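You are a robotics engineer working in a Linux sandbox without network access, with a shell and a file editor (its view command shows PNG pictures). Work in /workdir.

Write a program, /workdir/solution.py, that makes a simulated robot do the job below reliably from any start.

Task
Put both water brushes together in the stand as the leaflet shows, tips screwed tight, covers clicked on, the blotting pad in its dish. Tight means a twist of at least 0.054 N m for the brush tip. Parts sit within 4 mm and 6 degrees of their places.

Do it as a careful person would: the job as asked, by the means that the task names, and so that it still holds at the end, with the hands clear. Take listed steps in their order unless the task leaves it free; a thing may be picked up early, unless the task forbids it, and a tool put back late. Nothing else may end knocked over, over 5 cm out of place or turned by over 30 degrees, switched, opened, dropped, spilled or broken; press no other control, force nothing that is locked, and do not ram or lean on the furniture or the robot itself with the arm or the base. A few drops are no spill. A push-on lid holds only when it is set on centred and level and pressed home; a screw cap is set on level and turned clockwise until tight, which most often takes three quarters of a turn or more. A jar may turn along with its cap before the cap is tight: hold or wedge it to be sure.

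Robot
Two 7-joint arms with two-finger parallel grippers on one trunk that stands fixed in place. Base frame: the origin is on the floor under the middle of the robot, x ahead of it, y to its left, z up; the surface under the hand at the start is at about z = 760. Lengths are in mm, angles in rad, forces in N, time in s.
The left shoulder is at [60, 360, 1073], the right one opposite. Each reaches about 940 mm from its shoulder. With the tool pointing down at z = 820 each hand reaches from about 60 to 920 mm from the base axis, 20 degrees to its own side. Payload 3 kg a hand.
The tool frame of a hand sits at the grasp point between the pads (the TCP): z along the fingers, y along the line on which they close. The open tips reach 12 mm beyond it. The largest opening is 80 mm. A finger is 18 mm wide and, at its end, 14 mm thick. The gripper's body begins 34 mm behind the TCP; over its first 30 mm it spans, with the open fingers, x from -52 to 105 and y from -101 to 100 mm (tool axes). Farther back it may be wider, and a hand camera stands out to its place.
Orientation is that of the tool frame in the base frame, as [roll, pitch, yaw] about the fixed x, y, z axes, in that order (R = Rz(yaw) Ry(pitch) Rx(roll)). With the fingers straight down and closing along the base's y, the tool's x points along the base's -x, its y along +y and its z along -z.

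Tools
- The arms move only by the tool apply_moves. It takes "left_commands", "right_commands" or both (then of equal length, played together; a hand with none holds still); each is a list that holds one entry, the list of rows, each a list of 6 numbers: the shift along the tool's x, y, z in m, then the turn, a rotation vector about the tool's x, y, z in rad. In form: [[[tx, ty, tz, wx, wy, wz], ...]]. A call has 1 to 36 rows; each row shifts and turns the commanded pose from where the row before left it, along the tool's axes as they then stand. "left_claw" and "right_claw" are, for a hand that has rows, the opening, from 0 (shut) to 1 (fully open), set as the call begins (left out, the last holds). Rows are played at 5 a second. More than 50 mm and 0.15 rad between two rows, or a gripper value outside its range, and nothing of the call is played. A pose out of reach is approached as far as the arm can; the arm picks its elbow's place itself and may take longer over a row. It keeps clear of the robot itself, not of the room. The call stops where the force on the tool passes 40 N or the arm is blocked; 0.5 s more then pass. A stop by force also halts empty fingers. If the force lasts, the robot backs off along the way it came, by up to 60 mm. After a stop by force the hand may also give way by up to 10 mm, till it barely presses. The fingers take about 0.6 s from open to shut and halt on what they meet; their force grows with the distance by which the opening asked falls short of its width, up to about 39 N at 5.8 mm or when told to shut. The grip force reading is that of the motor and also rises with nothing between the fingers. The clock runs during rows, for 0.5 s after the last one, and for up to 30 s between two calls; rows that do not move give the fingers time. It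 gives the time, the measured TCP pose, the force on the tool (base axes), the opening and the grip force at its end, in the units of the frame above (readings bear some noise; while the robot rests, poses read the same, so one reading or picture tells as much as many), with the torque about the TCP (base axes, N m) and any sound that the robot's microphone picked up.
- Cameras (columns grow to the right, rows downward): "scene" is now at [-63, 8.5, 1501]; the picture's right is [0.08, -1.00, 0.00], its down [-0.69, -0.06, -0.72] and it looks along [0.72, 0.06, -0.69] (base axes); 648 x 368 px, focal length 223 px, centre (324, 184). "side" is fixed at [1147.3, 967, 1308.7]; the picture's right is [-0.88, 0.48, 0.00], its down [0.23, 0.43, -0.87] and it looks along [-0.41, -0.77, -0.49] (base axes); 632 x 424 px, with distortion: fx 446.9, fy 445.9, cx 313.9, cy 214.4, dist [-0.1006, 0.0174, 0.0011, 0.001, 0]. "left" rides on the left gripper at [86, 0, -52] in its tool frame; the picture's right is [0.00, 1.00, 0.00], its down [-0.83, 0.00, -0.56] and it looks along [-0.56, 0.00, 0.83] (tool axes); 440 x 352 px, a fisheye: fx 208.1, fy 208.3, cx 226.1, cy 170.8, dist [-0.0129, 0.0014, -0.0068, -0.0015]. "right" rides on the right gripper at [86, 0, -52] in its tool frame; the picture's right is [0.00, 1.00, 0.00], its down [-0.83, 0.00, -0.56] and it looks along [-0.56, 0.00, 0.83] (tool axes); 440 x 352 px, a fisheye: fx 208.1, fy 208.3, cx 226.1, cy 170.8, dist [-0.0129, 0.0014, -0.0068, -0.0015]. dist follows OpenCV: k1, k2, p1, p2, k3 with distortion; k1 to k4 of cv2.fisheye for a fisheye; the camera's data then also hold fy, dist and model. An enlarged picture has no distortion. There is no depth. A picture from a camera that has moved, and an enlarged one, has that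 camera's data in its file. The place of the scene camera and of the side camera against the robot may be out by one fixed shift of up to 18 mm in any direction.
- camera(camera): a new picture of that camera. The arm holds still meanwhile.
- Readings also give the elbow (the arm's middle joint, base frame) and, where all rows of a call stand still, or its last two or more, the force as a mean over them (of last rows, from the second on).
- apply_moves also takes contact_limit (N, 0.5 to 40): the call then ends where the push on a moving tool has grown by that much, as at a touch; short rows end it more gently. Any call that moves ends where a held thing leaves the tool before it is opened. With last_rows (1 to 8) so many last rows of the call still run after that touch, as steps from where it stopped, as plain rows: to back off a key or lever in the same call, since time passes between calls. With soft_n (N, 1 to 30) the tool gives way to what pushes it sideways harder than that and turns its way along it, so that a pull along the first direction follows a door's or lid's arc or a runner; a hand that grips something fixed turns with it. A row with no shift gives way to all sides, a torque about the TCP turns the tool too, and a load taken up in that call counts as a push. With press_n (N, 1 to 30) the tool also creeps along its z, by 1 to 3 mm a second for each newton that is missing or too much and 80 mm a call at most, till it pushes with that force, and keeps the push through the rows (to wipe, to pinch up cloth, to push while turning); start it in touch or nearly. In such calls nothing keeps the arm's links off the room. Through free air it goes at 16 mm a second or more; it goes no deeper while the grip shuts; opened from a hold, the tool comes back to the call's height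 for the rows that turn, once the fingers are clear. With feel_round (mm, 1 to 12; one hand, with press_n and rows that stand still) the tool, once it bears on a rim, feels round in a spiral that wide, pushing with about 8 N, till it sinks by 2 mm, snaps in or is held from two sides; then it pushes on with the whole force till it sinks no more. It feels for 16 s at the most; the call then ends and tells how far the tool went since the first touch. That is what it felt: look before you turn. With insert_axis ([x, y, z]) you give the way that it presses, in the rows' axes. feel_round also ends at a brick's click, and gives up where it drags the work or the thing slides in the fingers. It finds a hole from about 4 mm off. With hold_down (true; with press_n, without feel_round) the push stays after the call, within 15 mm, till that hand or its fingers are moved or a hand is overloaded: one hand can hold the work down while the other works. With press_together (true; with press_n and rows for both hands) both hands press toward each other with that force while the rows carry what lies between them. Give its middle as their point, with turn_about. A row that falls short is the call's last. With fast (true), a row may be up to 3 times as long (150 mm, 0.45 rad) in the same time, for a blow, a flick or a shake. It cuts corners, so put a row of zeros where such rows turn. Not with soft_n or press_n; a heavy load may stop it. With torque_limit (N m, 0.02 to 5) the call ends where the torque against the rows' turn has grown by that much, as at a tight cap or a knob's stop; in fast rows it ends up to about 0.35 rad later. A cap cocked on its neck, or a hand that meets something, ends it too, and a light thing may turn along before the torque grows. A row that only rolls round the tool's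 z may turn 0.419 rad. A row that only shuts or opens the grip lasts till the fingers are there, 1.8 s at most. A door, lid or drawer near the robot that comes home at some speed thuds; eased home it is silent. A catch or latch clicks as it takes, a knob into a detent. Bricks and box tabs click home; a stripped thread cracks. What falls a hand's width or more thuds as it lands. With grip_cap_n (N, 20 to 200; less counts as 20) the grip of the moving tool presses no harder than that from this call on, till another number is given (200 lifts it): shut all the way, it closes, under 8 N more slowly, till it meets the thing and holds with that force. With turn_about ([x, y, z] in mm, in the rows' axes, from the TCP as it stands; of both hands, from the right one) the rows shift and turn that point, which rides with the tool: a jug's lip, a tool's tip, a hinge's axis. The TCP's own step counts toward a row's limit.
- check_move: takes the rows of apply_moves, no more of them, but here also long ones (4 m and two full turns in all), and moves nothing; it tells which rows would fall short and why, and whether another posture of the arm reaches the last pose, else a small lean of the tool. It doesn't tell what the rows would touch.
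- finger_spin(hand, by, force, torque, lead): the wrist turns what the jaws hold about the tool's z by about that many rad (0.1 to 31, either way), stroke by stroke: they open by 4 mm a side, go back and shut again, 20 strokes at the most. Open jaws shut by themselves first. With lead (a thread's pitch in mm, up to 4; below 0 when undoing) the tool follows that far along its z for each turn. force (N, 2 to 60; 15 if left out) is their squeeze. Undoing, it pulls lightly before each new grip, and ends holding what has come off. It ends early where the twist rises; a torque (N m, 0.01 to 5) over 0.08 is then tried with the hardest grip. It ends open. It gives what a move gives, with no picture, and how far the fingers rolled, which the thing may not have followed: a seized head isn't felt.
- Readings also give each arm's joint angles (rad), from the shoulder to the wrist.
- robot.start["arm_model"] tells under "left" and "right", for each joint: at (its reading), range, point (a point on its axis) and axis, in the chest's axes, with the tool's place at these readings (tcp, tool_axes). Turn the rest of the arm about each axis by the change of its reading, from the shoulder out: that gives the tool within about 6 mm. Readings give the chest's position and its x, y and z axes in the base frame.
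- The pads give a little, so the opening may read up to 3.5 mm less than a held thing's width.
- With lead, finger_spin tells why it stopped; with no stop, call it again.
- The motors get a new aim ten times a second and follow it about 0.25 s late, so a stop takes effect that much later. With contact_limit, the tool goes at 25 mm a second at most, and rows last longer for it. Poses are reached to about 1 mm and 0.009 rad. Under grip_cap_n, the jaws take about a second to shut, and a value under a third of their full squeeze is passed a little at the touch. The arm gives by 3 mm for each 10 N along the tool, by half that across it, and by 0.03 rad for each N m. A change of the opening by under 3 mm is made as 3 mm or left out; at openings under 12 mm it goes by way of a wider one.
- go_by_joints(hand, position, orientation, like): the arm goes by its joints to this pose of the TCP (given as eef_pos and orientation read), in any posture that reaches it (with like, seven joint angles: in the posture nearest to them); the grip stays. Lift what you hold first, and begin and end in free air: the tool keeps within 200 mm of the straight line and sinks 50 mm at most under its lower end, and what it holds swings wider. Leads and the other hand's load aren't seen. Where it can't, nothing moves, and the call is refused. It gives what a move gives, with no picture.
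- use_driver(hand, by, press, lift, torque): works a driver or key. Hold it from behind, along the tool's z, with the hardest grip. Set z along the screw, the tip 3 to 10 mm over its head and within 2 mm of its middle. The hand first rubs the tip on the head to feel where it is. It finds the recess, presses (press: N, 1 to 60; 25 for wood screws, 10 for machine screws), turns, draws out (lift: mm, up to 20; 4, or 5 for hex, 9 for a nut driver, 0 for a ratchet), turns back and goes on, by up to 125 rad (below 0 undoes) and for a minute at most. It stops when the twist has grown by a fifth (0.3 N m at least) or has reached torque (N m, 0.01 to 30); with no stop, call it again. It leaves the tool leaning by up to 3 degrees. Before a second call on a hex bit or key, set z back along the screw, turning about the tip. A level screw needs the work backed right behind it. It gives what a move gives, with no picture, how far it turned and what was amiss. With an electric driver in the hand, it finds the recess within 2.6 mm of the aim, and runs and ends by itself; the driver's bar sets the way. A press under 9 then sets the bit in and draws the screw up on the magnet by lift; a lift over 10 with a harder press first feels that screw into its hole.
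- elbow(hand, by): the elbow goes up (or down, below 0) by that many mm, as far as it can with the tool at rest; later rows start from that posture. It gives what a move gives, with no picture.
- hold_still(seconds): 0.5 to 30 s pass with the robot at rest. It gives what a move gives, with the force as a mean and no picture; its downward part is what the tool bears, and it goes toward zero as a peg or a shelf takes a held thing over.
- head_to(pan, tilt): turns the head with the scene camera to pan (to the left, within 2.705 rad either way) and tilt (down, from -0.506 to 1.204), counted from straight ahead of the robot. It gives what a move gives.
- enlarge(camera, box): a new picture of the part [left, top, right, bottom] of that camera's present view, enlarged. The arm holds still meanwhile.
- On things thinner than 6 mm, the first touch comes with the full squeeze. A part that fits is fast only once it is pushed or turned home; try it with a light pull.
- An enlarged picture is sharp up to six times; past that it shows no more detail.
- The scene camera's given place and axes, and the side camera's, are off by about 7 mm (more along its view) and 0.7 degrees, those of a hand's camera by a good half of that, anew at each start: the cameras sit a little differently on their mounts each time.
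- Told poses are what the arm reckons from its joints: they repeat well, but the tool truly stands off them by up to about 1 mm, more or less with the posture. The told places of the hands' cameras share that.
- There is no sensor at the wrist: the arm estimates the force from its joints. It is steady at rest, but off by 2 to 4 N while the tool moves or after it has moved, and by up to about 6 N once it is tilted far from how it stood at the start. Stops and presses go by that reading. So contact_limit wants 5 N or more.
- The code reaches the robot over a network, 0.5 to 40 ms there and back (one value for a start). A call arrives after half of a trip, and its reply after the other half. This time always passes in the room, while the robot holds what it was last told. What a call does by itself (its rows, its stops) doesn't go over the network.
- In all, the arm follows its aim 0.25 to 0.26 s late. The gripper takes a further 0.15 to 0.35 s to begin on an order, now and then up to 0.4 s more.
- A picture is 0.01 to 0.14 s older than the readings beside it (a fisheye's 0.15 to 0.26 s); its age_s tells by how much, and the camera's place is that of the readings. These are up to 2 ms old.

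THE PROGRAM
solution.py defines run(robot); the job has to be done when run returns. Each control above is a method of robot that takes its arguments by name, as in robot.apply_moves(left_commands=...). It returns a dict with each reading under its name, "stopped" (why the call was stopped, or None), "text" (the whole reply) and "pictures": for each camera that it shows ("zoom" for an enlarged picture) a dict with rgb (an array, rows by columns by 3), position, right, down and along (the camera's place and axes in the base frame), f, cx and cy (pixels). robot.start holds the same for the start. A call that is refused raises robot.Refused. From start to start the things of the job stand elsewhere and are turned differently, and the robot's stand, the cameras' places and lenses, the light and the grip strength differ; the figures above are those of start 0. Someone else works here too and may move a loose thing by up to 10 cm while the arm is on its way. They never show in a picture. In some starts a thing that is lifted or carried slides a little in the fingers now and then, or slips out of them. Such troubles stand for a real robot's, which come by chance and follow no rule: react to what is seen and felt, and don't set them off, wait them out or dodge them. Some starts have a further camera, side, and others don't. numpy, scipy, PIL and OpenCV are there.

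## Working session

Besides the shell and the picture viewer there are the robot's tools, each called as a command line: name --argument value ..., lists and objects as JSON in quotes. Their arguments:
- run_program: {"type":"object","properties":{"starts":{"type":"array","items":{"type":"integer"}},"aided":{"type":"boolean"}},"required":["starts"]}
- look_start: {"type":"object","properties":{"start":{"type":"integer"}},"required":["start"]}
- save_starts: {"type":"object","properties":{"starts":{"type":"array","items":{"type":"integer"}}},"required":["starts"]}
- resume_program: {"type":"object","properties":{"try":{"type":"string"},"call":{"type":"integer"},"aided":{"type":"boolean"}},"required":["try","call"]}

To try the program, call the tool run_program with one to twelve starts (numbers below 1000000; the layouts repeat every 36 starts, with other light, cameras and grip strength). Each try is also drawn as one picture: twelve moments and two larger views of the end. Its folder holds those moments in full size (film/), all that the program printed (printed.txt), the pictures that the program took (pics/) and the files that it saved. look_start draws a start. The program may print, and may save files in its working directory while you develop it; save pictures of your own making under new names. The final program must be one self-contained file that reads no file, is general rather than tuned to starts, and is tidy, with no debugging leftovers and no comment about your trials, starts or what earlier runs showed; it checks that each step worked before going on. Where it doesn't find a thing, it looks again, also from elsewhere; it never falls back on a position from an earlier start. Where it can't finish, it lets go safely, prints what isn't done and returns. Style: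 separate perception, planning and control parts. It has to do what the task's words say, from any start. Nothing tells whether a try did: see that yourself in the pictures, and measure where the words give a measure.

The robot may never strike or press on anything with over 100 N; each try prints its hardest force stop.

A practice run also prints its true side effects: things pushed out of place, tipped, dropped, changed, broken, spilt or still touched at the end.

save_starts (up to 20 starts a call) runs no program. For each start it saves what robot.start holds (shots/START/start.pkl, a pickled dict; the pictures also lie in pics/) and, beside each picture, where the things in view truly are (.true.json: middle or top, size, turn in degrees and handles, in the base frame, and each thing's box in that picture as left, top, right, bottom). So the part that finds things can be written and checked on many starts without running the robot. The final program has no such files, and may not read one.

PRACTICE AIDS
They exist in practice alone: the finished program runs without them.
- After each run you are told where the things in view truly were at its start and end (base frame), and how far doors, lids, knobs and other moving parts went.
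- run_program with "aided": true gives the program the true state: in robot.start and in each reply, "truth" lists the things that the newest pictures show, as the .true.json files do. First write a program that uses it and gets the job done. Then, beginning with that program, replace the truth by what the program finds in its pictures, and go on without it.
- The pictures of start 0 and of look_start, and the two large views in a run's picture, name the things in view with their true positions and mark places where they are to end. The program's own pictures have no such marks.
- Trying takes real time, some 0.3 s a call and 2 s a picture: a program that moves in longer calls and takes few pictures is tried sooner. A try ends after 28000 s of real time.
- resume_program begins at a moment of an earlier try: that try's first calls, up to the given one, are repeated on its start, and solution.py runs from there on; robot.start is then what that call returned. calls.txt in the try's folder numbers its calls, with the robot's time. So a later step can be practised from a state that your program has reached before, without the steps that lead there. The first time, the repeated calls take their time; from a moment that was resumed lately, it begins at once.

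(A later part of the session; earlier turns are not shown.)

```bash
cd /workdir; cat dev/src/d_planning.py
```

```text
# ======================================================================================
# Planning
# ======================================================================================

class Chain:
    """The kinematics of one arm, for many postures at once."""

    JOINT_MARGIN = 0.08
    LEAST_ELBOW_BEND = 0.6

    def __init__(self, model, chest, plate_side):
        """The forearm ends in a plate beside the wrist; plate_side is its sign along the sixth axis."""
        self.plate_side = plate_side
        self.reference, self.limits = np.array(model['at']), np.array(model['range'])
        self.points = transform(chest, model['point'])
        self.axes = unit(model['axis']) @ chest[:3, :3].T
        tool_axes = Rotation.from_matrix(np.array(model['tool_axes']).T).as_matrix()
        self.tool = chest @ pose(model['tcp'], tool_axes)
        self.cross = np.array([np.cross(np.eye(3), axis) for axis in self.axes])
        self.shoulder = self.points[0]

    def forward(self, joints):
        """The tool poses, and a point on and the axis of each joint."""
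        change = np.atleast_2d(joints) - self.reference
        count = len(change)
        rotation, shift = np.tile(np.eye(3), (count, 1, 1)), np.zeros((count, 3))
        points, directions = np.empty((count, 7, 3)), np.empty((count, 7, 3))
        sine, versine = np.sin(change)[..., None, None], 1 - np.cos(change)[..., None, None]
        for k, cross in enumerate(self.cross):
            points[:, k], directions[:, k] = rotation @ self.points[k] + shift, rotation @ self.axes[k]
            rotation = rotation @ (np.eye(3) + sine[:, k] * cross + versine[:, k] * (cross @ cross))
            shift = points[:, k] - rotation @ self.points[k]
        link = np.tile(np.eye(4), (count, 1, 1))
        link[:, :3, :3], link[:, :3, 3] = rotation, shift
        return link @ self.tool, points, directions

    def solve(self, goal, seeds, steps=40):
        """Postures for a tool pose, one from each seed, and which of them reach it."""
        low, high = self.limits[:, 0] + self.JOINT_MARGIN, self.limits[:, 1] - self.JOINT_MARGIN
        low[3] = self.LEAST_ELBOW_BEND
        joints = np.clip(np.atleast_2d(seeds), low, high)
        for _ in range(steps):
            tool, points, directions = self.forward(joints)
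            error = np.hstack([(goal[:3, 3] - tool[:, :3, 3]) / 300,
                               turn_vector(goal[:3, :3] @ tool[:, :3, :3].transpose(0, 2, 1))])
            size = np.linalg.norm(error, axis=1)
            if size.max() < 1e-3:
                break
            columns = np.concatenate([np.cross(directions, tool[:, None, :3, 3] - points) / 300, directions], axis=2)
            damping = (1e-4 + 0.02 * size ** 2)[:, None, None] * np.eye(6)
            for _ in range(2):
                normal = columns.transpose(0, 2, 1) @ columns + damping
                step = (columns @ np.linalg.solve(normal, error[..., None]))[..., 0]
                columns[((joints <= low) & (step < 0)) | ((joints >= high) & (step > 0))] = 0
            step *= 0.5 / np.maximum(0.5, np.abs(step).max(axis=1, keepdims=True))
            joints = np.clip(joints + step, low, high)
        return joints, size < 2e-3

    def may_reach(self, tools):
        """A quick test that rules out tool poses which are too far away."""
        return np.linalg.norm(tools[..., :3, 3] - 207 * tools[..., :3, 2] - self.shoulder, axis=-1) < 812

    def strain(self, joints):
        """How awkward postures are: near the joints' ends, stretched, or with the elbow low."""
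        room = np.minimum(joints - self.limits[:, 0], self.limits[:, 1] - joints)
        elbow = self.forward(joints)[1][:, 3]
        return (12 * np.maximum(0, 0.45 - room) ** 2 / 0.45).sum(axis=1) + \
            4 * np.maximum(0, 0.8 - joints[:, 3]) + np.maximum(0, 1200 - elbow[:, 2]) / 70

    def spheres(self, joints):
        """Balls round the links of one posture: their middles and radii."""
        tool, points, directions = (values[0] for values in self.forward(joints))
        elbow, wrist = points[3], points[5]
        forearm, plate = directions[4] * np.sign(directions[4] @ (elbow - wrist)), directions[5] * self.plate_side
        balls = [(self.shoulder + share * (elbow - self.shoulder), 75) for share in (0.5, 1)]
        balls += [(wrist + forearm * along + plate * aside, radius) for along, aside, radius in
                  ((310, 0, 70), (255, 0, 66), (200, 15, 66), (140, 55, 56), (75, 78, 52), (0, 72, 58), (0, 0, 60))]
        balls += [(transform(tool, (0, 0, depth)), 52) for depth in (-135, -175, -215, -250)]
        balls += [(transform(tool, (0, side, -133)), 28) for side in (-66, 66)]
        middles, radii = zip(*balls)
        return np.array(middles), np.array(radii)


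class Planner:
    """Finds postures and ways for one arm among boxes."""

    HAND_MARGIN = 3.0
    SWING_MARGINS = (20.0, 12.0)
    JOINT_WEIGHTS = np.array([1, 1, 1, 0.8, 0.5, 0.5, 0.25])

    def __init__(self, chain):
        self.chain = chain
        self.rest = np.array([-0.45, -0.35, 0.0, 2.2, 0.0, 1.0, -0.8])
        self.ready = np.array([0.35, -0.1, 0.0, 2.05, 0.0, 1.15, -0.8])
        random = np.random.default_rng(0)
        spread = np.array([0.4, 0.3, 0.7, 0.4, 1.5, 0.8, 1.7])
        self.seeds = np.array([0.5, 0.5, 0.0, 1.6, 0.0, 1.1, -0.8]) + spread * random.uniform(-1.3, 1.3, (22, 7))

    @staticmethod
    def gap(points, boxes, radii=0.0):
        """The least distance from points, or from balls round them, to boxes."""
        if not boxes:
            return 40.0
        middle = points.mean(axis=0)
        extent = np.linalg.norm(points - middle, axis=1).max() + np.max(radii)
        stack = Box.stack(boxes)
        near = stack.distance(middle[None])[:, 0] < extent + 40
        stack = Box(stack.frame[near], stack.half[near], stack.rounding[near])
        return (stack.distance(points) - radii).min(initial=40.0)

    def hand_gap(self, tool, opening, boxes):
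        return min(self.gap(transform(tool, finger_points(opening)), boxes),
                   self.gap(transform(tool, HAND_POINTS), boxes) - self.HAND_MARGIN)

    def arm_gap(self, joints, boxes):
        middles, radii = self.chain.spheres(joints)
        return self.gap(middles, boxes, radii)

    def postures(self, goal, boxes, current):
        """The clear postures for a tool pose, best first, each with its cost."""
        if not self.chain.may_reach(goal):
            return []
        joints, reached = self.chain.solve(goal, np.vstack([current, self.seeds]))
        joints = joints[reached]
        if not len(joints):
            return []
        costs = self.chain.strain(joints) + 0.5 * np.abs(joints - current) @ self.JOINT_WEIGHTS
        found = []
        for k in np.argsort(costs):
            if len(found) < 5 and all(np.abs(joints[k] - other).max() > 0.25 for _, other in found):
                gap = self.arm_gap(joints[k], boxes)
                if gap > 0:
                    found.append((costs[k] + max(0, 25 - gap) / 15, joints[k]))
        return sorted(found, key=lambda entry: entry[0])

    def follow(self, joints, goals, boxes):
        """The posture after straight moves through poses, or None if the arm cannot make them."""
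        for goal in goals:
            start = self.chain.forward(joints)[0][0]
            distance, angle = difference(start, goal)
            count = max(1, math.ceil(max(distance / 45, angle / 0.3)))
            for k in range(1, count + 1):
                (following,), (reached,) = self.chain.solve(between(start, goal, k / count), joints, 15)
                if not reached or np.abs(following - joints).max() > 0.7 or self.arm_gap(following, boxes) < 0:
                    return None
                joints = following
        return joints

    def entry(self, stations, boxes, current):
        """The postures at the first of some poses from which straight moves lead through the rest."""
        return [(cost + self.chain.strain(last[None])[0], joints)
                for cost, joints in self.postures(stations[0], boxes, current)[:3]
                if (last := self.follow(joints, stations[1:], boxes)) is not None]

    def posture_gap(self, joints, tool, opening, load, boxes):
        carried = 40.0 if load is None else self.gap(transform(tool, load), boxes)
        return min(self.hand_gap(tool, opening, boxes), self.arm_gap(joints, boxes), carried)

    def swing_is_clear(self, start, end, opening, load, boxes, margin):
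        """Whether an even move of all joints stays clear of the boxes, by less near its ends."""
        travel = np.abs(end - start).max()
        shares = np.linspace(0, 1, 6 + int(travel * 9))
        path = start + shares[:, None] * (end - start)
        tools = self.chain.forward(path)[0]

        def gap(k):
            return self.posture_gap(path[k], tools[k], opening, load, boxes)

        margins = np.minimum(min(0, gap(0)) + 60 * travel * shares, min(0, gap(-1)) + 60 * travel * (1 - shares))
        return all(gap(k) >= min(margin, margins[k]) for k in range(1, len(shares) - 1))

    def steps(self, stops):
        """Postures along a route, so close together near the bench that the arm has to keep to it."""
        for start, end in zip(stops, stops[1:]):
            path = np.linspace(start, end, 61)
            hands = np.array([transform(tool, HAND_CORNERS) for tool in self.chain.forward(path)[0]])
            stride = np.interp(hands[1:, :, 2].min(axis=1) - TABLE_HEIGHT, (200, 330), (1.0, 2.2))
            shifts = np.linalg.norm(np.diff(hands, axis=0), axis=2).max(axis=1)
            progress = np.cumsum([0, *(np.maximum(shifts / 130, np.abs(end - start).max() / 60 / 0.36) / stride)])
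            marks = np.linspace(0, progress[-1], max(1, math.ceil(progress[-1])) + 1)[1:-1]
            yield from (start + share * (end - start) for share in np.interp(marks, progress, np.linspace(0, 1, 61)))
            yield end

    def vias(self, start, end, opening, load, boxes):
        """Free postures above the ends of a route, also to the right of them, and in between."""
        near_ends = (70, 0), (150, 0), (260, 0), (25, 45), (80, 70), (170, 90), (280, 110)
        middles = (start + end) / 2, self.ready, (start + self.ready) / 2, (end + self.ready) / 2
        for joints, (height, aside) in [*itertools.product((start, end), near_ends),
                                        *itertools.product(middles, ((0, 0), (90, 0), (180, 0)))]:
            tool = self.chain.forward(joints)[0][0]
            inward = unit((self.chain.shoulder - tool[:3, 3]) * (1, 1, 0))
            goal = shifted(tool, (Z + 0.2 * inward) * height - Y * aside)
            (via,), (reached,) = self.chain.solve(goal, joints)
            if reached and self.posture_gap(via, goal, opening, load, boxes) > 12:
                yield via

    def route(self, start, end, opening, load, boxes, direct=True):
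        """The postures to swing through from start to end, or None; unless direct, by way of another."""
        if direct and self.swing_is_clear(start, end, opening, load, boxes, self.SWING_MARGINS[0]):
            return [end]
        stops = np.array([start, end, *self.vias(start, end, opening, load, boxes)])
        lengths = np.abs(stops[:, None] - stops) @ self.JOINT_WEIGHTS + 0.8
        lengths[0, 1] = lengths[1, 0] = np.inf
        for margin in self.SWING_MARGINS:
            way = shortest_way(lengths, lambda first, second: self.swing_is_clear(
                stops[first], stops[second], opening, load, boxes, margin))
            if way:
                return list(stops[way[1:]])
        return None


def shortest_way(lengths, passable):
    """The shortest way from node 0 to node 1 of a graph, or None; only the edges that matter are tested."""
    lengths, passable = lengths.copy(), functools.cache(passable)
    while True:
        totals, following = dijkstra(lengths, indices=1, return_predecessors=True)
        if np.isinf(totals[0]):
            return None
        way = [0]
        while way[-1] != 1:
            way.append(following[way[-1]])
        blocked = next((edge for edge in zip(way, way[1:]) if not passable(*edge)), None)
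        if blocked is None:
            return way
        lengths[blocked] = lengths[blocked[::-1]] = np.inf


def viewing_poses(mount, target, direction, distance):
    """Tool poses from which the hand's camera sees a target along a direction, clear of the fingers."""
    ray = unit((0, -math.tan(12 * DEG), 1))
    in_camera = axes(ray, X)
    for roll in np.arange(0, 360, 30) * DEG:
        rotation = axes(direction, X + 0.01 * Y) @ turn(Z * roll) @ in_camera.T
        yield pose(target - unit(direction) * distance, rotation) @ inverse(mount)


class Relief:
    """The heights of the tops of boxes round a place, for something that comes straight down."""

    def __init__(self, boxes, middle, reach, step, margin):
        self.low, self.step = middle[:2] - reach, step
        ground = plane_grid(np.eye(4), self.low, self.low + 2 * reach, step)
        heights = np.zeros(ground.shape[:2], np.float32)
        for box in boxes:
            cells = (transform(box.frame, corners(-box.half, box.half))[:, :2] - self.low) / step
            window = tuple(slice(max(0, int(low)), max(0, int(high) + 2))
                           for low, high in zip(cells.min(axis=0), cells.max(axis=0)))
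            enter, leave = box.passage(ground[window], Z)
            heights[window] = np.maximum(heights[window], np.where(enter < leave, leave, 0))
        self.heights = cv2.dilate(heights, cv2.getStructuringElement(cv2.MORPH_ELLIPSE, (2 * round(margin / step) + 1,) * 2))

    def clearance(self, tools, points):
        """For each tool pose, the least height over the relief of points in the tool's frame."""
        points = placed(tools, points)
        cells = np.clip((points[..., :2] - self.low) / self.step + 0.5, 0, len(self.heights) - 1).astype(int)
        return (points[..., 2] - self.heights[cells[..., 0], cells[..., 1]]).min(axis=1)


class Leeway:
    """Tests many poses of the hand at once against the boxes round a place."""

    def __init__(self, boxes, middle, reach):
        low = [box for box in boxes if not box.overhangs]
        self.roofs = [box for box in boxes if box.overhangs and box.distance(middle) < reach + 130]
        self.snug, self.roomy = Relief(low, middle, reach, 0.5, 1.0), Relief(low, middle, reach, 1.0, 3.0)
        self.under_hand = Relief(low, middle, reach + 90, 2.0, 4.0)

    def fingers_clear(self, tools, openings, points=FINGER_POINTS, roomy=False):
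        finger, relief = points + openings[:, None, None] * Y / 2, self.roomy if roomy else self.snug
        return np.all([relief.clearance(tools, finger * (1, side, 1)) > 0.3 for side in (-1, 1)], axis=0)

    def hand_gaps(self, tools):
        gaps = [box.distance(placed(tools, HAND_POINTS)).min(axis=1) for box in self.roofs]
        return np.min([self.under_hand.clearance(tools, HAND_POINTS), *gaps], axis=0)
< truncated lines 275-293 >
...y
    openings: np.ndarray
    widths: np.ndarray
    bites: np.ndarray
    costs: np.ndarray
    families: np.ndarray

    def __getitem__(self, chosen):
        return Candidates(*(column[chosen] for column in vars(self).values()))

    def __add__(self, other):
        other.families += self.families.max() + 1
        return Candidates(*map(np.concatenate, zip(vars(self).values(), vars(other).values())))

    def within_reach(self, chains):
        return self[np.any([chain.may_reach(self.tools) for chain in chains], axis=0)]

    def best(self, part, hand_gaps, seen):
        """The best grasp of each family not yet seen in which the hand has room, best first."""
        costs = self.costs + np.maximum(0, 12 - hand_gaps) / 4
        for k in np.argsort(costs):
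            if hand_gaps[k] > Planner.HAND_MARGIN and self.families[k] not in seen:
                seen.add(self.families[k])
                yield Grasp(inverse(self.tools[k]) @ part.frame, self.openings[k], self.widths[k], self.bites[k], costs[k])


def upright_frame(part):
    """A rod's pose, turned about its axis so that x points up; for a barrel, as nearly as its sides allow."""
    frame = part.frame
    if part.shape.round:
        return pose(frame[:3, 3], axes(frame[:3, 2], Z))
    return max((frame @ pose(rotation=turn(Z * k * math.pi / 2)) for k in range(4)), key=lambda turned: turned[2, 0])


SURE_BITE, LEAST_BITE = 2.4, 0.5


def bite_on(offsets, rotations):
    """For each turn of the tool, how far the fingers' faces reach past the best of some points."""
    local = offsets @ rotations
    return np.minimum(9 - np.abs(local[..., 0]), FINGER_REACH - local[..., 2]).max(axis=1)


def shallowness(bites):
    return np.maximum(0, 6.5 - bites) ** 2 / 5 + 4 * np.maximum(0, SURE_BITE - bites)


@dataclass
class Grip:
    """A stretch of a rod that the fingers may take: its width, its ends, and the places on it to aim at."""
    width: float
    first: float
    last: float
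    stations: tuple


SEATING_GRIPS = {'barrel': Grip(17, 10, 80, (50, 44, 56)), 'tip': Grip(16, 2, 16, (10, 8, 13)),
                 'cover': Grip(15, 2, 44, (26, 31, 21, 36))}
SHIFTING_GRIPS = {'barrel': Grip(17, 10, 80, (44, 34, 54)), 'tip': Grip(16, 2, 16, (10, 5, 15, 0, 19, 22, -3)),
                  'cover': Grip(15, 2, 44, (24, 15, 33, 6, 42))}


def rod_grasps(part, for_seating):
    """Grasps across a lying rod.

    For seating, the camera is on the side of the rod's top and the hand leans that way, so that it
    points a little down when the rod stands. Any other grasp will do to shift the rod.
    """
    frame, grip = upright_frame(part), (SEATING_GRIPS if for_seating else SHIFTING_GRIPS)[part.kind]
    width = 13 if part.shape is BARREL and abs(frame[:3, 0] @ part.frame[:3, 0]) < 0.5 else grip.width
    if for_seating:
        rolls, skews = ((0, -8, 8), (0, -9, 9, -18, 18)) if part.shape.round else ((0,), (0,))
        choices = (14, 7, 21, 0, 28, -7), rolls, skews, (0,), grip.stations, (10, 8, 6.5, 5, 3.7, 2.5), (5, 2.5)
    else:
        skews = (0, -16, 16, -32, 32) if part.shape.round else (0,)
        choices = (range(-42, 43, 7), (0, -6, 6, -13, 13, -21, 21), skews, (0, 180), grip.stations,
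                   (8, 5, 3.3, 2.2, 1.4, 0.8), (5, 2))
    lean, roll, skew, flip, station, reach, room = combinations(*choices)
    rotations = turns(X, skew * DEG) @ turns(Z, roll * DEG) @ turns(Y, -lean * DEG) @ axes(-X, Z) @ turns(Z, flip * DEG)
    depth = FINGER_REACH - reach + np.maximum(0, 6.5 - reach) * 1.5 * np.tan(np.abs(lean) * DEG)
    places = np.outer(station, Z) - rotations[:, :, 2] * depth[:, None]
    flanks = unit(rotations[:, :, 1] * (1, 1, 0)) * width / 2
    heights = np.outer(np.linspace(grip.first, grip.last, 15), Z)
    bites = np.min([bite_on(heights + (side * flanks - places)[:, None], rotations) for side in (-1, 1)], axis=0)
    if for_seating:
        bites = np.minimum(bites, FINGER_REACH - depth)
    openings = width / np.cos(skew * DEG) + 18 * np.abs(np.tan(skew * DEG)) + 2 * room
    costs = (np.abs(lean - 12 * for_seating) / 12 + np.abs(roll) / 8 + np.abs(skew) / 9
             + np.abs(station - grip.stations[0]) / 8 + (5 - room) / 2.5 + shallowness(bites) - reach / 100)
    families = np.arange(len(costs)) // (len(choices[-1]) * len(choices[-2]))
    found = Candidates(frame @ poses(places, rotations), openings, np.full(len(costs), width), bites, costs, families)
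    return found[bites >= (SURE_BITE if for_seating else LEAST_BITE)]


def end_grasps(part):
    """Grasps of a lying cover by its two ends, to shift it."""
    lean, flip, aside, depth = combinations(range(-42, 43, 7), (-90, 90), (0, -4, 4, -8, 8), (4, 6, 8, 10, 12))
    rotations = turns(Z, lean * DEG) @ axes(-X, Z) @ turns(Z, flip * DEG)
    places = part.shape.middle + np.outer(aside, Y) - rotations[:, :, 2] * depth[:, None]
    costs = 1 + np.abs(lean) / 15 + np.abs(aside) / 3 + depth / 2
    widths = np.full(len(costs), part.shape.length)
    return Candidates(upright_frame(part) @ poses(places, rotations), widths + 8, widths, FINGER_REACH + 3 - depth,
                      costs, np.arange(len(costs)) // 5)


def pad_grasps(part):
    """Grasps of the pad by two sides that leave the fingers above the dish's rim."""
    twins = np.array(symmetries(PAD))
    twin, lean, room = combinations(range(len(twins)), (0, -12, 12, -25, 25, -45, 45), (7, 3))
    rotations = turns(Y, lean * DEG) @ axes(-Z, X)
    lowest = FINGER_REACH * np.cos(lean * DEG) + 9 * np.abs(np.sin(lean * DEG))
    places = np.outer(12.5 + lowest, Z) - np.outer(rotations[:, 0, 2] * 6, X)
    widths = np.full(len(twin), 40.0)
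    return Candidates(part.frame @ twins[twin] @ poses(places, rotations), widths + 2 * room, widths, widths / 4,
                      np.abs(lean) / 12 + (7 - room) / 3, np.arange(len(twin)) // 2)


def candidate_grasps(part, for_seating):
    """The grasps of a part from above, best first."""
    found = pad_grasps(part) if part.shape is PAD else rod_grasps(part, for_seating)
    if part.shape is COVER and not for_seating:
        found = found + end_grasps(part)
    found = found[found.tools[:, 2, 2] < -0.6]
    return found[np.argsort(found.costs, kind='stable')]


def clear_grasps(part, boxes, for_seating, chains):
    """The grasps of a part within some arms' reach in which the hand touches nothing else, about best first."""
    leeway, seen = Leeway(boxes, part.hub, 90), set()
    candidates = candidate_grasps(part, for_seating).within_reach(chains)
    ends = corners((-9, 0, FINGER_REACH), (9, 14, FINGER_REACH))[::2]
    for first in range(0, len(candidates.costs), 3000):
        batch = candidates[first:first + 3000]
        for points, share in itertools.product((ends, FINGER_POINTS), (1, 0.5, 0)):
            batch = batch[leeway.fingers_clear(batch.tools, share * batch.openings + (1 - share) * batch.widths, points)]
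        batch.costs += 1.5 * ~leeway.fingers_clear(batch.tools, batch.openings, roomy=True)
        yield from batch.best(part, leeway.hand_gaps(batch.tools), seen)


def alike(first, second):
    """Whether the fingers stand about the same way in two tool poses."""
    agreement = np.abs((first[:3, 1:3] * second[:3, 1:3]).sum(axis=0))
    return difference(first, second)[0] < 5 and agreement.min() > math.cos(10 * DEG)


SHOVE_RUN_UP = 6.0


def shove_ways(part, board, boxes):
    """The free ways along which a lying rod can be pushed by a blunt end: the end, the way, and the rod's pose then."""
    ends = [(0.0, 1)] + [(part.shape.length, -1)] * (part.shape is COVER)
    floor = part.hub[2] - 7
    walls = [box for box in boxes if transform(box.frame, corners(-box.half, box.half))[:, 2].max() > floor + 2]
    for (height, sign), swerve, length in itertools.product(ends, range(-24, 25, 6), (20, 30, 45, 63, 95, 125)):
        end = transform(part.frame, Z * height)
        way = length * level(heading_of(sign * part.frame[:3, 2]) + swerve * DEG)
        frame = pose(end + way, turn(Z * swerve * DEG)) @ pose(-end) @ part.frame
        path = np.linspace(part.hub, transform(frame, part.shape.middle), 20)
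        on_table = transform(inverse(board) @ frame, part.shape.hub)[0] > TABLE_EDGE + 40
        if on_table and Planner.gap(path, walls) > 4:
            yield end, way, frame


def clear_shoves(part, end, way, leeway, chains):
    """The poses in which the back of a finger can push a rod's end along a way, as grasps, best first."""
    lean, pitch, flip, opening, aside, height = combinations(
        range(-42, 43, 7), (0, -10, 10), (-90, 90), (0, FULL_OPENING), (0, -4, 4, -8, 8), (-5, -2, 0))
    rotations = turns(Z, lean * DEG) @ turns(Y, pitch * DEG) @ axes(-X, Z) @ turns(Z, flip * DEG)
    edges = np.outer(np.sign(rotations[:, 2, 1]) * (opening / 2 + 14), Y) + Z * FINGER_REACH
    aims = np.column_stack([height + 9 * np.abs(np.sin(lean * DEG)), aside, np.full(len(lean), -SHOVE_RUN_UP)])
    places = aims - (rotations @ edges[..., None])[..., 0]
    bites = bite_on(-(places + Z * SHOVE_RUN_UP)[:, None], rotations)
    costs = np.abs(lean) / 20 + np.abs(pitch) / 8 + np.maximum(0, 3 - bites) + opening / 80
    tools = pose(end, axes(way, Z)) @ poses(places, rotations)
    batch = Candidates(tools, opening, opening, bites, costs, np.arange(len(costs)) // 15)[bites > -3].within_reach(chains)
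    shifts = [pose(way * share) for share in np.linspace(0, 1, 2 + int(np.linalg.norm(way) / 12))]
    for shift in shifts:
        batch = batch[leeway.fingers_clear(shift @ batch.tools, batch.openings)]
    return batch.best(part, np.min([leeway.hand_gaps(shift @ batch.tools) for shift in shifts], axis=0), set())


HOVER = 45.0


def way_in(planner, tool, grasp, part, boxes):
    """The shifts from a grasp's pose by which the hand comes to it, or None.

    It comes straight down, or else from the right where something hangs over the place.
    """
    load = transform(grasp.offset, part.shape.skin())

    def clear(way, among, margin=0):
        path = np.vstack([np.linspace(start, end, 2 + int(np.linalg.norm(end - start) / 10))
                          for start, end in zip(way, way[1:])])
        return all(planner.hand_gap(shifted(tool, shift), grasp.opening, among) > margin
                   and planner.gap(transform(shifted(tool, shift), load), among) > 2 for shift in path)

    roofs = [box for box in boxes if box.overhangs]
    if clear([Z * 10, Z * (HOVER + 60)], roofs):
        return [Z * HOVER]
    for lift, aside in itertools.product((24, 34), (60, 90, 120, 150)):
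        way = [Z * (HOVER + 10) - Y * aside, Z * lift - Y * aside, Z * lift]
        if clear([Z * 10, way[-1]], roofs) and clear([way[0] + Z * 80, way[0]], roofs, 15) and clear(way, boxes):
            return way
    return None


def centred(offset, shape, width):
    """A part's pose in the tool frame once the fingers have squared it up between them."""
    axis = offset[:3, 2]
    if shape is PAD or width == shape.length:
        normal = max((sign * column for column in offset[:3, :3].T for sign in (-1, 1)), key=lambda v: v[1])
        pivot, correction = transform(offset, shape.middle), np.cross(normal, Y)
    else:
        pivot = offset[:3, 3] - axis * (axis @ offset[:3, 3])
        correction = np.cross(axis, unit(axis * (1, 0, 1)))
    angle = math.asin(min(1.0, np.linalg.norm(correction)))
    squared = nudged(np.eye(4), [0, -pivot[1], 0, *(correction / np.sinc(angle / math.pi))], pivot) @ offset
    if shape is BARREL:
        roll = math.remainder(math.atan2(squared[1, 1], squared[1, 0]), math.pi / 2)
        squared = squared @ pose(rotation=turn(Z * roll))
    return squared


def nearest_twin(frame, reference, shape):
    """Of the poses that look the same as a pose, the one nearest to a reference."""
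    if shape.round:
        return pose(frame[:3, 3], axes(frame[:3, 2], reference[:3, 0]))
    return min((frame @ symmetry for symmetry in symmetries(shape)), key=lambda twin: difference(twin, reference)[1])


# How far above its seat a part first meets something.
ENTRY = {'pad': 10.0, 'barrel': SEAT_DEPTH, 'tip': 4.5, 'cover': 40.0}


def seating_stations(tool, part):
    """Tool poses for a look at the seat, for the way on from there, for a look at the part, and for the seat."""
    above = shifted(tool, Z * (ENTRY[part.kind] + 22))
    if part.shape is PAD:
        away, rise = -30 * unit(tool[:3, 0] * (1, 1, 0)), 16
    else:
        back = -unit(tool[:3, 2] * (1, 1, 0))
        away = 90 * back + 36 * np.sign(HOLES[part.colour]) * np.cross(back, Z)
        rise = -32 if part.shape is COVER else 16
    return [shifted(above, away + Z * rise), shifted(above, away + Z * max(rise, 0)), above, tool]


def seatings(planner, part, offset, width, stand, boxes, current, spare=0.0):
    """The ways to bring a held part into its seat, best first: cost, symmetry and first posture."""
    options = []
    for symmetry in symmetries(part.shape):
        tool = seat_of(part, stand) @ symmetry @ inverse(offset)
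        astray = 0 if part.shape is PAD else angle_between(tool[:3, 2] * (1, 1, 0), stand[:3, 0])
        if astray < 100 * DEG and tool[2, 2] < 0.2:
            gap = planner.hand_gap(tool, width + 10, boxes)
            if gap > spare:
                options.append((3 * astray + max(0, 4 - gap) / 3, symmetry, tool))
    found = []
    for cost, symmetry, tool in sorted(options, key=lambda option: option[0])[:4]:
        found += [(cost + effort, symmetry, joints)
                  for effort, joints in planner.entry(seating_stations(tool, part), boxes, current)]
    return sorted(found, key=lambda option: option[0])


def resting_places(part, board, boxes):
    """Free poses in which to lay a part, on the board's front or on the table to its right, best first."""
    laid = Part(part.shape, part.colour, lying(part.shape, np.zeros(3), 0))
    usual = inverse(candidate_grasps(laid, True).tools[0]) @ laid.frame
    tall = [box for box in boxes if box.frame[2, 3] > board[2, 3] - STAND_TO_BOARD]
    spots = [*itertools.product((-88, -72, -96, -104), range(-210, 130, 12), [-STAND_TO_BOARD]),
             *itertools.product((-110, -70, -30), (-305,), [-STAND_TO_TABLE])]
    places = []
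    for spot, heading in itertools.product(spots, np.arange(0, 360, 30) * DEG):
        local = lying(part.shape, np.array(spot), heading)
        frame, skin = board @ local, transform(local, part.shape.skin())
        overhang = np.max((-120, -245) - skin[:, :2]) * (spot[2] == -STAND_TO_BOARD)
        gap = Planner.gap(transform(board, skin), tall)
        if gap > 8 and overhang < (30 if part.shape is BARREL else 4):
            cramped = Planner.gap(transform(frame @ inverse(usual), HAND_POINTS), tall) < 8
            places.append((1.5 * abs(heading - math.pi) + max(0, 30 - gap) / 6 + abs(frame[1, 3]) / 80
                           + abs(spot[0] + 88) / 30 + 10 * cramped, frame))
    return [frame for _, frame in sorted(places, key=lambda place: place[0])]
```

```bash
cd /workdir; cat dev/src/e_control.py; sed -n 1,380p dev/src/f_task.py
```

```text
# ======================================================================================
# Control
# ======================================================================================

class Link:
    """Calls the robot and keeps its newest readings."""

    def __init__(self, robot):
        self.robot, self.readings = robot, dict(robot.start)

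    def call(self, name, **arguments):
        try:
            reply = getattr(self.robot, name)(**arguments)
        except self.robot.Refused as refusal:
            raise Trouble(f'{name} was refused: {refusal}') from refusal
        self.readings.update(reply)
        return reply

    def enlarge(self, camera, pixels, limits):
        """A picture of the part of a camera's view that holds these pixels."""
        middle = (pixels.min(axis=0) + pixels.max(axis=0)) / 2
        half = min(max(18, np.ptp(pixels, axis=0).max() / 2), min(limits) / 2)
        middle = np.clip(middle, half, np.array(limits) - half)
        box = [int(round(value)) for value in (*(middle - half), *(middle + half))]
        return self.call('enlarge', camera=camera, box=box)['pictures']['zoom']


class Arm:
    """One arm with its gripper and camera."""

    MAX_ROWS = 36
    REST_ROW = [0.0] * 6

    def __init__(self, link, side):
        start = link.robot.start
        self.link, self.side = link, side
        chest = pose(start['chest position'], np.array(start['chest axes']).T)
        self.planner = Planner(Chain(start['arm_model'][side], chest, -1 if side == 'left' else 1))
        self.lens = start['pictures'][side]
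        self.aim = self.tool
        self.told_mount = inverse(self.tool) @ camera_pose(self.lens)
        self.correction = np.eye(4)
        self.balance = None

    def reading(self, name):
        return np.array(self.link.readings[f'{self.side}_{name}'], float)

    @property
    def tool(self):
        return pose(self.reading('eef_pos'), Rotation.from_euler('xyz', self.reading('orientation')).as_matrix())

    @property
    def joints(self):
        return self.reading('joint angles')

    @property
    def opening(self):
        return float(self.reading('gripper_width'))

    @property
    def mount(self):
        return self.told_mount @ self.correction

    def boxes(self):
        """The links and the hand, for the other arm to keep clear of."""
        links = [Box(pose(middle), np.full(3, radius), radius) for middle, radius in zip(*self.planner.chain.spheres(self.joints))]
        return links + hand_boxes(self.tool, self.opening) + [Box.spanning(self.tool, (-52, -18, -80), (106, 18, -37))]

    def play(self, rows, **options):
        for first in range(0, len(rows), self.MAX_ROWS):
            options[f'{self.side}_commands'] = [rows[first:first + self.MAX_ROWS]]
            reply = self.link.call('apply_moves', **options)
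            if reply['stopped']:
                break
        return reply

    def rows_to(self, goal, step):
        distance, angle = difference(self.aim, goal)
        count = max(1, math.ceil(max(distance / step, angle / 0.12)))
        stations = [between(self.aim, goal, k / count) for k in range(count + 1)]
        steps = [inverse(first) @ second for first, second in zip(stations, stations[1:])]
        return [[*(step[:3, 3] / 1000).tolist(), *turn_vector(step[:3, :3]).tolist()] for step in steps]

    def move(self, goal, step=25):
        """A straight move through free air."""
        reply = self.play(self.rows_to(goal, step) + [self.REST_ROW] * 2)
        self.aim = goal
        if reply['stopped']:
            self.aim = self.tool
            raise Trouble(f'the {self.side} arm was stopped: {reply["stopped"]}')

    def settle(self, goal, tolerance=0.35, step=25):
        """A straight move, corrected until the readings agree with the goal."""
        self.move(goal, step)
        for _ in range(3):
            distance, angle = difference(self.tool, goal)
            if distance < tolerance and angle < tolerance / 70:
                break
            self.aim = self.tool
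            self.move(goal, step)

    def touch(self, goal, force=7.0, step=2.0):
        """Moves gently towards a goal; tells whether something was met on the way."""
        reply = self.play(self.rows_to(goal, step), contact_limit=force)
        self.aim = self.tool if reply['stopped'] else goal
        return bool(reply['stopped'])

    def press(self, force):
        """Pushes straight down with a force; tells whether a snap was heard."""
        reply = self.play([self.REST_ROW] * 10, press_n=force, insert_axis=(-self.tool[2, :3]).tolist())
        self.aim = self.tool
        return 'snap' in reply['text'] or 'click' in reply['text']

    def grip(self, opening, **options):
        options[f'{self.side}_claw'] = opening / FULL_OPENING
        self.play([self.REST_ROW] * 6, **options)

    def swing(self, joints, goal=None):
        """Goes to a posture by the joints; tells whether the robot took the order."""
        if goal is None:
            goal = self.planner.chain.forward(joints)[0][0]
        try:
            reply = self.link.call('go_by_joints', hand=self.side, position=goal[:3, 3].tolist(), like=joints.tolist(),
                                   orientation=roll_pitch_yaw(goal[:3, :3]))
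        except Trouble:
            return False
        self.aim = goal
        if reply['stopped']:
            self.aim = self.tool
            raise Trouble(f'the {self.side} arm was stopped: {reply["stopped"]}')
        return True

    def spin(self, angle, **options):
        """Screws what the fingers hold; gives how far they rolled and whether the twist stopped them."""
        reply = self.link.call('finger_spin', hand=self.side, by=angle, **options)
        self.aim = self.tool
        lines = [line for line in reply['text'].splitlines() if line.startswith('fingers rolled')]
        rolled = abs(float(lines[0].split(':')[1].split()[0])) if lines else 0.0
        return rolled, 'twist' in (reply['stopped'] or '')

    def look(self, points):
        """An enlarged picture that holds these points."""
        self.link.call('hold_still', seconds=0.5)
        local = transform(inverse(self.tool @ self.mount), points)
        radius = np.maximum(np.linalg.norm(local[:, :2], axis=1, keepdims=True), 1e-9)
        pixels = local[:, :2] / radius * np.arctan2(radius, local[:, 2:]) * self.lens['f']
        height, width = self.lens['rgb'].shape[:2]
        picture = self.link.enlarge(self.side, pixels + (self.lens['cx'], self.lens['cy']), (width, height))
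        return View(picture, self.correction, self.balance, hand_boxes(self.tool, self.opening))


# ======================================================================================
# The job
# ======================================================================================

# The camera's bearing, its lean from upright and the hand's heading in degrees, and the distance.
CALIBRATION_VIEWS = ((0, 20, 0, 330), (0, 45, 0, 150), (60, 25, 80, 190), (0, 8, 170, 160), (-60, 25, -80, 260))


def slanting(bearing, lean):
    """The direction of a look from a bearing that leans from straight down."""
    return -level(bearing) * math.sin(lean) - Z * math.cos(lean)


@dataclass
class Hold:
    """A part in a hand, with its pose in the tool frame."""
    arm: Arm
    part: Part
    offset: np.ndarray
    width: float

    @property
    def frame(self):
        return self.arm.tool @ self.offset

    def points(self):
        return transform(self.offset, self.part.shape.skin())

    def lost(self):
        return self.arm.opening < self.width - 5.5


class Bench:
    """What is known of the bench, and the ways to look at it and to move over it."""

    ARM_SPACING = 15.0

    def __init__(self, robot):
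        self.link = Link(robot)
        self.arms = [Arm(self.link, side) for side in ('left', 'right')]
        self.chains = [arm.planner.chain for arm in self.arms]
        self.stand = self.board = self.leaflet = self.hold = None
        self.tried_grasps, self.tried_views = [], []
        self.head_shift, self.head_balance = np.zeros(3), None
        self.parts = [Part(PAD, 'magenta'), *(Part(BARREL, colour) for colour in HOLES),
                      *(Part(TIPS[colour], colour) for colour in HOLES), *(Part(COVER, colour) for colour in HOLES)]

    def part(self, colour, kind):
        return next(part for part in self.parts if (part.colour, part.kind) == (colour, kind))

    def others(self, *without):
        """The parts that are known to lie or stand somewhere."""
        held = self.hold.part if self.hold else None
        return [part for part in self.parts if part.frame is not None and part is not held and part not in without]

    def below(self, part):
        """The parts in the stand on which a part goes."""
        return [other for other in self.others(part) if other.seated and other.colour == part.colour]

    def screens(self, *without):
        """The things that may hide a part."""
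        boxes = stand_boxes(self.stand) + leaflet_boxes(self.leaflet)
        return boxes + [box for part in self.others(*without) for box in part.shape.boxes(part.frame)]

    def boxes(self, *without):
        """Everything that the arms have to keep clear of."""
        if self.leaflet is None:
            return [Box.spanning(np.eye(4), (400, -900, 0), (1400, 900, TABLE_HEIGHT + 200))]
        return bench_boxes(self.board) + self.screens(*without)

    def other(self, arm):
        return self.arms[arm is self.arms[0]]

    def arms_near(self, point):
        return sorted(self.arms, key=lambda arm: np.linalg.norm(arm.planner.chain.shoulder - point))

    # Moving

    def surroundings(self, arm):
        """Everything that an arm has to keep clear of, the other arm and its load included."""
        other = self.other(arm)
        boxes = other.boxes()
        if self.hold and self.hold.arm is other:
            boxes += self.hold.part.shape.boxes(self.hold.frame)
        return self.boxes() + [box.grown(self.ARM_SPACING) for box in boxes]

    def travel(self, arm, postures, goal=None, alone=True):
        """Swings an arm to the first of some postures to which there is a clear way; tells whether it could."""
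        if alone:
            self.rest(self.other(arm))
        load = self.hold.points() if self.hold and self.hold.arm is arm else None
        boxes = self.surroundings(arm)
        for joints in postures:
            for direct in (True, False):
                route = arm.planner.route(arm.joints, joints, arm.opening, load, boxes, direct)
                if route is None:
                    break
                *steps, _ = arm.planner.steps([arm.joints, *route])
                if all(arm.swing(step) for step in steps) and arm.swing(joints, goal):
                    return True
        return False

    def go(self, arm, postures, goal=None, alone=True):
        if not self.travel(arm, postures, goal, alone):
            raise Trouble(f'the {arm.side} arm has no clear way')

    def rest(self, *arms):
        """Takes arms out of the way, in the order in which they can pass each other."""
        arms = [arm for arm in arms if np.abs(arm.joints - arm.planner.rest).max() > 0.3]
        for arm in [arm for arm in arms if not self.travel(arm, [arm.planner.rest], alone=False)]:
            self.go(arm, [arm.planner.rest], alone=False)

    def aim_camera(self, arm, target, direction, distances, heading=None, without=(), beside=None):
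        """Brings a hand's camera to where it sees a target along a direction; tells whether it could.

        With a heading, the camera's side of the hand points as nearly that way as it can.
        With beside, the boxes that the other arm is going to fill, that arm stays where it is.
        """
        alone, screens = beside is None, self.screens(*without)
        boxes = self.boxes() if alone else self.surroundings(arm) + [box.grown(self.ARM_SPACING) for box in beside]
        for distance in distances:
            if any(box.hides(target - direction * distance, target[None] + Z)[0] for box in screens):
                continue
            options = []
            for goal in viewing_poses(arm.mount, target, direction, distance):
                if goal[2, 2] < -0.45 and arm.planner.hand_gap(goal, FULL_OPENING, boxes) > 18:
                    astray = 0 if heading is None else 4 * angle_between(goal[:3, 0] * (1, 1, 0), level(heading))
                    options += [(cost + astray, joints, goal)
                                for cost, joints in arm.planner.postures(goal, boxes, arm.joints)[:1]]
            options.sort(key=lambda option: option[0])
            if any(self.travel(arm, [joints], goal, alone) for _, joints, goal in options[:3]):
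                return True
        return False

    # Looking

    def head_view(self, target, width):
        """An enlarged picture from the head, this many mm wide at the target."""
        self.rest(*self.arms)
        lens = self.link.robot.start['pictures']['scene']
        offset = target - lens['position']
        self.link.call('head_to', pan=heading_of(offset), tilt=math.atan2(-offset[2], np.linalg.norm(offset[:2])))
        self.link.call('hold_still', seconds=0.5)
        size = np.array(lens['rgb'].shape[1::-1])
        half = np.minimum(size / size[0] * lens['f'] * width / 2 / np.linalg.norm(offset), size / 2)
        box = [int(value) for value in (*(size / 2 - half), *(size / 2 + half))]
        view = View(self.link.call('enlarge', camera='scene', box=box)['pictures']['zoom'], balance=self.head_balance)
        view.frame = shifted(view.frame, self.head_shift)
        return view

    def get_bearings(self):
        """Finds the stand and the leaflet with the head, then measures the stand with each hand."""
        for x, y in ((700, 0), (700, 250), (700, -250), (500, 0)):
            around = pose((x, y, TABLE_HEIGHT + STAND_TO_TABLE))
            view = self.head_view(around[:3, 3], 800)
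            score, seen = spot_stand(view, around, 260)
            if score > 0.65:
                break
        else:
            raise Trouble('the stand was not found')
        self.stand = self.board = seen
        self.head_balance = white_balance([view], seen)
        self.leaflet = spot_leaflet(self.head_view(transform(seen, (-40, 260, 40)), 750), seen)
        for arm in self.arms:
            self.calibrate(arm)
        self.head_shift = self.stand[:3, 3] - seen[:3, 3]
        self.leaflet = shifted(self.leaflet, self.head_shift)
        self.measure_leaflet()

    def measure_leaflet(self):
        """Looks at the leaflet's right end from before and from behind its sheet."""
        arm, views = self.arms[1], []
        for bearings in ((-135, -150, -115), (-60, -75, -90)):
            target = transform(self.leaflet, (80, -12, 70))
            if any(self.aim_camera(arm, target, slanting(bearing * DEG, 42 * DEG), (300, 360)) for bearing in bearings):
                views.append(arm.look(transform(self.leaflet, corners((-15, -15, 0), (205, 15, 200)))))
        fit = fit_leaflet(views, self.leaflet)
        if fit.support > 0.55:
            self.leaflet = fit.frame

    def calibrate(self, arm):
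        """Looks at the stand from several sides, to learn where it is and how the hand's camera sits."""
        home = heading_of(arm.planner.chain.shoulder - self.stand[:3, 3])
        for further in (0, 40):
            views, guess = [], self.stand
            for side, lean, heading, distance in CALIBRATION_VIEWS:
                if self.aim_camera(arm, transform(guess, (0, -20, 0)), slanting(home + side * DEG, lean * DEG),
                                   distance + further + np.array([0, 40]), home + heading * DEG):
                    margin = 8 if views else 30
                    views.append(arm.look(transform(guess, corners((-36 - margin, -100 - margin, -5),
                                                                   (36 + margin, 50 + margin, 0)))))
                    score, seen = spot_stand(views[0], self.stand, 40)
                    guess = seen if score > 0.6 else guess
            fit = calibrate(views, guess)
            if fit.support > 0.6:
                self.stand = self.board = fit.frame
                arm.correction, arm.balance = arm.correction @ fit.correction, white_balance(views, fit.frame)
                return
        raise Trouble(f'the {arm.side} camera did not find the stand')

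    def follow_stand(self, frame, tolerance):
        """Takes a new pose of the stand down if it has been moved; tells whether it has."""
        distance, angle = difference(frame, self.stand)
        if distance < tolerance and angle < tolerance * 0.7 * DEG:
            return False
        self.stand = frame
        for part in self.parts:
            if part.seated:
                part.frame = place_of(part, frame)
        return True

    def track_stand(self, view):
        """Looks for the stand in a wide view; tells whether it has been moved."""
        score, seen = spot_stand(view, self.stand, 130)
        if score < 0.5:
            return False
        seated = [box for part in self.parts if part.seated for box in part.shape.boxes(place_of(part, seen))]
        fit = fit_stand([view], seen, seated, spread=(3, 3, 0, 0, 0, 0.05), reaches=(5, 3, 2))
        return fit.support > 0.55 and self.follow_stand(fit.frame, 5)

    def note(self, view, parts, low, high):
        """Takes down where a wide view shows loose parts, if that is not where they were."""
        known = [part for part in self.others(*parts) if part.seated or part.sure] + labels(self.stand)
        found = spot_parts(view, parts, self.board @ pose(-Z * STAND_TO_BOARD), low, high, known,
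                           stand_boxes(self.stand) + leaflet_boxes(self.leaflet))
        known += [Part(part.shape, part.colour, frame) for part, frame in found.items()]
        found |= spot_parts(view, [part for part in parts if part not in found], self.stand, (-70, -150), (70, 90), known, [])
        for part, frame in found.items():
            hub = transform(frame, part.shape.hub)
            if part.frame is None or np.linalg.norm(np.cross(part.hub - hub, unit(hub - view.eye))) > 9:
                part.frame, part.sure = frame, False

    def survey(self):
        """Looks over the bench with the head."""
        view = self.head_view(transform(self.board, (-10, -30, -STAND_TO_BOARD)), 800)
        self.track_stand(view)
        self.note(view, [part for part in self.parts if not part.seated], (-200, -410), (220, 340))

    def search(self, part):
        """Looks for a part from above with the hands, first near the stand and then further out."""
        for x, y in ((20, -20), (20, 130), (20, -190), (-100, 60), (-100, -140), (160, 60), (160, -140),
                     (0, -380), (170, 260), (170, -360), (300, 0), (0, -560)):
            target = transform(self.board, (x, y, 0))
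            for arm in self.arms_near(target):
                home = heading_of(arm.planner.chain.shoulder - target)
                if any(self.aim_camera(arm, target, slanting(home, lean * DEG), (260, 330), home) for lean in (5, 25, 45)):
                    view = arm.look(target + corners((-120, -120, -35), (120, 120, -35)))
                    loose = [other for other in self.parts if other.colour == part.colour and not other.seated]
                    self.note(view, [other for other in loose if other is part or not other.sure],
                              (x - 170, y - 170), (x + 170, y + 170))
                    break
            if part.frame is not None and self.inspect(part):
                return
        raise Trouble(f'the {part.name} was not found')

    def inspect(self, part):
        """Measures a loose part from two sides; forgets its place if it is not there."""
        axis = heading_of(part.frame[:3, 0 if part.shape is PAD else 2])
        views = []
        for arm in self.arms_near(part.hub):
            home = heading_of(arm.planner.chain.shoulder - part.hub)
            slants = [slanting(axis + bearing * DEG, lean * DEG) for lean in (32, 16)
                      for bearing in (40, -40, 140, -140, 0, 180)] + [slanting(home, lean * DEG) for lean in (5, 25, 45)]
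            while slants and len(views) < 2:
                taken = [unit(part.hub - view.eye) for view in views]
                slants = [slant for slant in slants if all(angle_between(slant, other) > 25 * DEG for other in taken)]
                slants.sort(key=lambda slant: sum(slant @ other for other in taken) if taken
                            else slant @ level(home) + 2 * abs(slant[2] + 0.85))
                if slants and self.aim_camera(arm, part.hub, slants.pop(0), (190, 250, 320), without=[part]):
                    views.append(arm.look(part.extent(12 if part.sure else 24)))
            if views:
                break
        others = [other for other in self.others(part) if other.sure or np.linalg.norm(other.hub - part.hub) > 15]
        screens = [box for other in others if other.sure for box in other.shape.boxes(other.frame)]
        part.frame = measure_lying(views, part, others, stand_boxes(self.stand) + leaflet_boxes(self.leaflet) + screens)
        part.sure = part.frame is not None
        return part.sure

    def locate(self, part):
        """Finds out exactly where a loose part and its neighbours are now."""
        if part.sure and stand_boxes(self.stand)[1].distance(part.hub) < 20 and part.shape is PAD and self.inspect(part):
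            return
        for _ in range(2):
            self.survey()
            if part.frame is not None and self.inspect(part):
                break
        else:
            self.search(part)
        for other in self.others(part):
            if not other.sure and np.linalg.norm(other.hub - part.hub) < 45 + other.shape.length / 2:
                rough = other.frame
                if not self.inspect(other):
                    other.frame = rough

    def misplaced(self, arm, parts):
        """Which seated parts a hand's camera does not see in their places, each with its pose if it shows."""
        outline = transform(self.stand, corners((-42, -115, -16), (42, 58, 0)))
        view = arm.look(np.vstack([outline, *(part.extent(6) for part in parts)]))
        view.screens += hand_boxes(self.other(arm).tool, self.other(arm).opening)
        seated = [box for part in self.others() if part.seated for box in part.shape.boxes(part.frame)]
        stand = fit_stand([view], self.stand, seated, spread=(3, 3, 0, 0, 0, 0.03), reaches=(12, 8, 5, 3, 2))
        if stand.support < 0.45:
            self.track_stand(view)
            return dict.fromkeys(parts)
        self.follow_stand(stand.frame, 2.5)
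        wrong = {}
        for part in parts:
            place, below = place_of(part, stand.frame), self.below(part)
            spread = (2, 2, 2, 0.08, 0.08, 0.04) if part.shape is PAD else (0.8, 0.8, 2, 0.02, 0.02, 0)
            fit = fit_part([view], part, place, spread, below + labels(self.stand), self.screens(part, *below))
            distance = np.linalg.norm(transform(fit.frame, part.shape.middle) - transform(place, part.shape.middle))
            if not fit.credible or distance > 3.5 or angle_between(fit.frame[:3, 2], Z) > 6 * DEG:
                wrong[part] = fit.frame if fit.credible else None
        return wrong

    def confirm(self, parts, watcher=None):
        """Makes sure that parts sit in their places; those that no look shows there count as loose again."""
        wrong = self.misplaced(watcher, parts) if watcher else dict.fromkeys(parts)
        for bearing in (165, 215, 125):
            if not wrong:
                return
            target = transform(self.stand, (0, -20, 40))
            slants = [slanting(heading_of(self.stand[:3, 0]) + bearing * DEG, lean * DEG) for lean in (45, 30)]
            for arm, slant in itertools.product(self.arms_near(target - 100 * slants[0]), slants):
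                if self.aim_camera(arm, target, slant, (270, 340), without=self.parts):
                    wrong = self.misplaced(arm, list(wrong))
                    break
        for part, frame in wrong.items():
            if frame is None or part.shape is PAD:
                part.frame, part.sure, part.seated = frame, frame is not None, False
            part.fastened = False
        if wrong:
            raise Trouble(f'the {next(iter(wrong)).name} is not in its place')

    def post_watcher(self, mouth, outlook, above):
        """Brings the free hand's camera to where it sees the seat, and the held part above it, from the side."""
        hold = self.hold
        watcher, part = self.other(hold.arm), hold.part
        below = self.below(part)
        drops = {'tip': (0, 10, 20, 30), 'cover': (25, 35, 45, 55)}.get(part.kind, (-1,))
        seat = mouth + np.vstack([section(10, 10, -drop, count=6) for drop in drops])
        ends = np.vstack([section(10, 10, height, count=6) for height in (0, part.shape.length)])
        sights = [(marks, self.screens(*below) + hand_boxes(tool, hold.width)[:1])
                  for marks, tool in ((seat, outlook), (transform(above @ hold.offset, ends), above))]
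        target = (mouth + 2 * sights[1][0].mean(axis=0)) / 3
        home = heading_of(watcher.planner.chain.shoulder - target)
        options = []
        for bearing, lean in itertools.product(np.arange(0, 360, 15) * DEG, (62 * DEG, 50 * DEG, 38 * DEG)):
            direction = slanting(bearing, lean)
            across = abs(direction @ hold.arm.tool[:3, 1])
            hidden = max(np.any([box.hides(target - 250 * direction, marks) for box in screens], axis=0).mean()
                         for marks, screens in sights)
            if across > 0.45 and hidden < 0.55:
                tries = sum(other is part and angle_between(direction, tried) < 20 * DEG for other, tried in self.tried_views)
                options.append((3 * hidden - across - 0.3 * math.cos(bearing - home) + 0.6 * tries, direction))
        options.sort(key=lambda option: option[0])
        reserved = [Box(shifted(box.frame, (above - outlook)[:3, 3] * share), box.half, box.rounding)
                    for box in hold.arm.boxes() for share in (Z, 1)]
        for _, direction in options[:16]:
            if self.aim_camera(watcher, target, direction, (230, 300), without=below, beside=reserved):
                self.tried_views.append((part, direction))
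                return watcher
        return None

    def look_in_hand(self, views):
        """Measures how the held part sits in the fingers."""
        hold, tool = self.hold, self.hold.arm.tool
        part, guess = hold.part, hold.frame
        if part.shape is PAD:
            guess = max((guess @ symmetry for symmetry in symmetries(PAD)),
                        key=lambda frame: frame[:3, 1] @ tool[:3, 1] - frame[:3, 2] @ tool[:3, 2])
            spread = (3, 0.6, 3, 0.01, 0.1, 0.01)
        else:
            if part.shape.round:
                guess = pose(guess[:3, 3], axes(guess[:3, 2], np.cross(tool[:3, 1], guess[:3, 2])))
            spread = np.array([2.5, 0.6, 4, 0.01, 0.1, 0])
            if abs(guess[:3, 1] @ tool[:3, 1]) < 0.5:
                spread = spread[[1, 0, 2, 4, 3, 5]]
        pivot = Z * transform(inverse(guess), tool[:3, 3])[2]
        fit = fit_part(views, part, guess, spread, self.others() + labels(self.stand), pivot=pivot)
```

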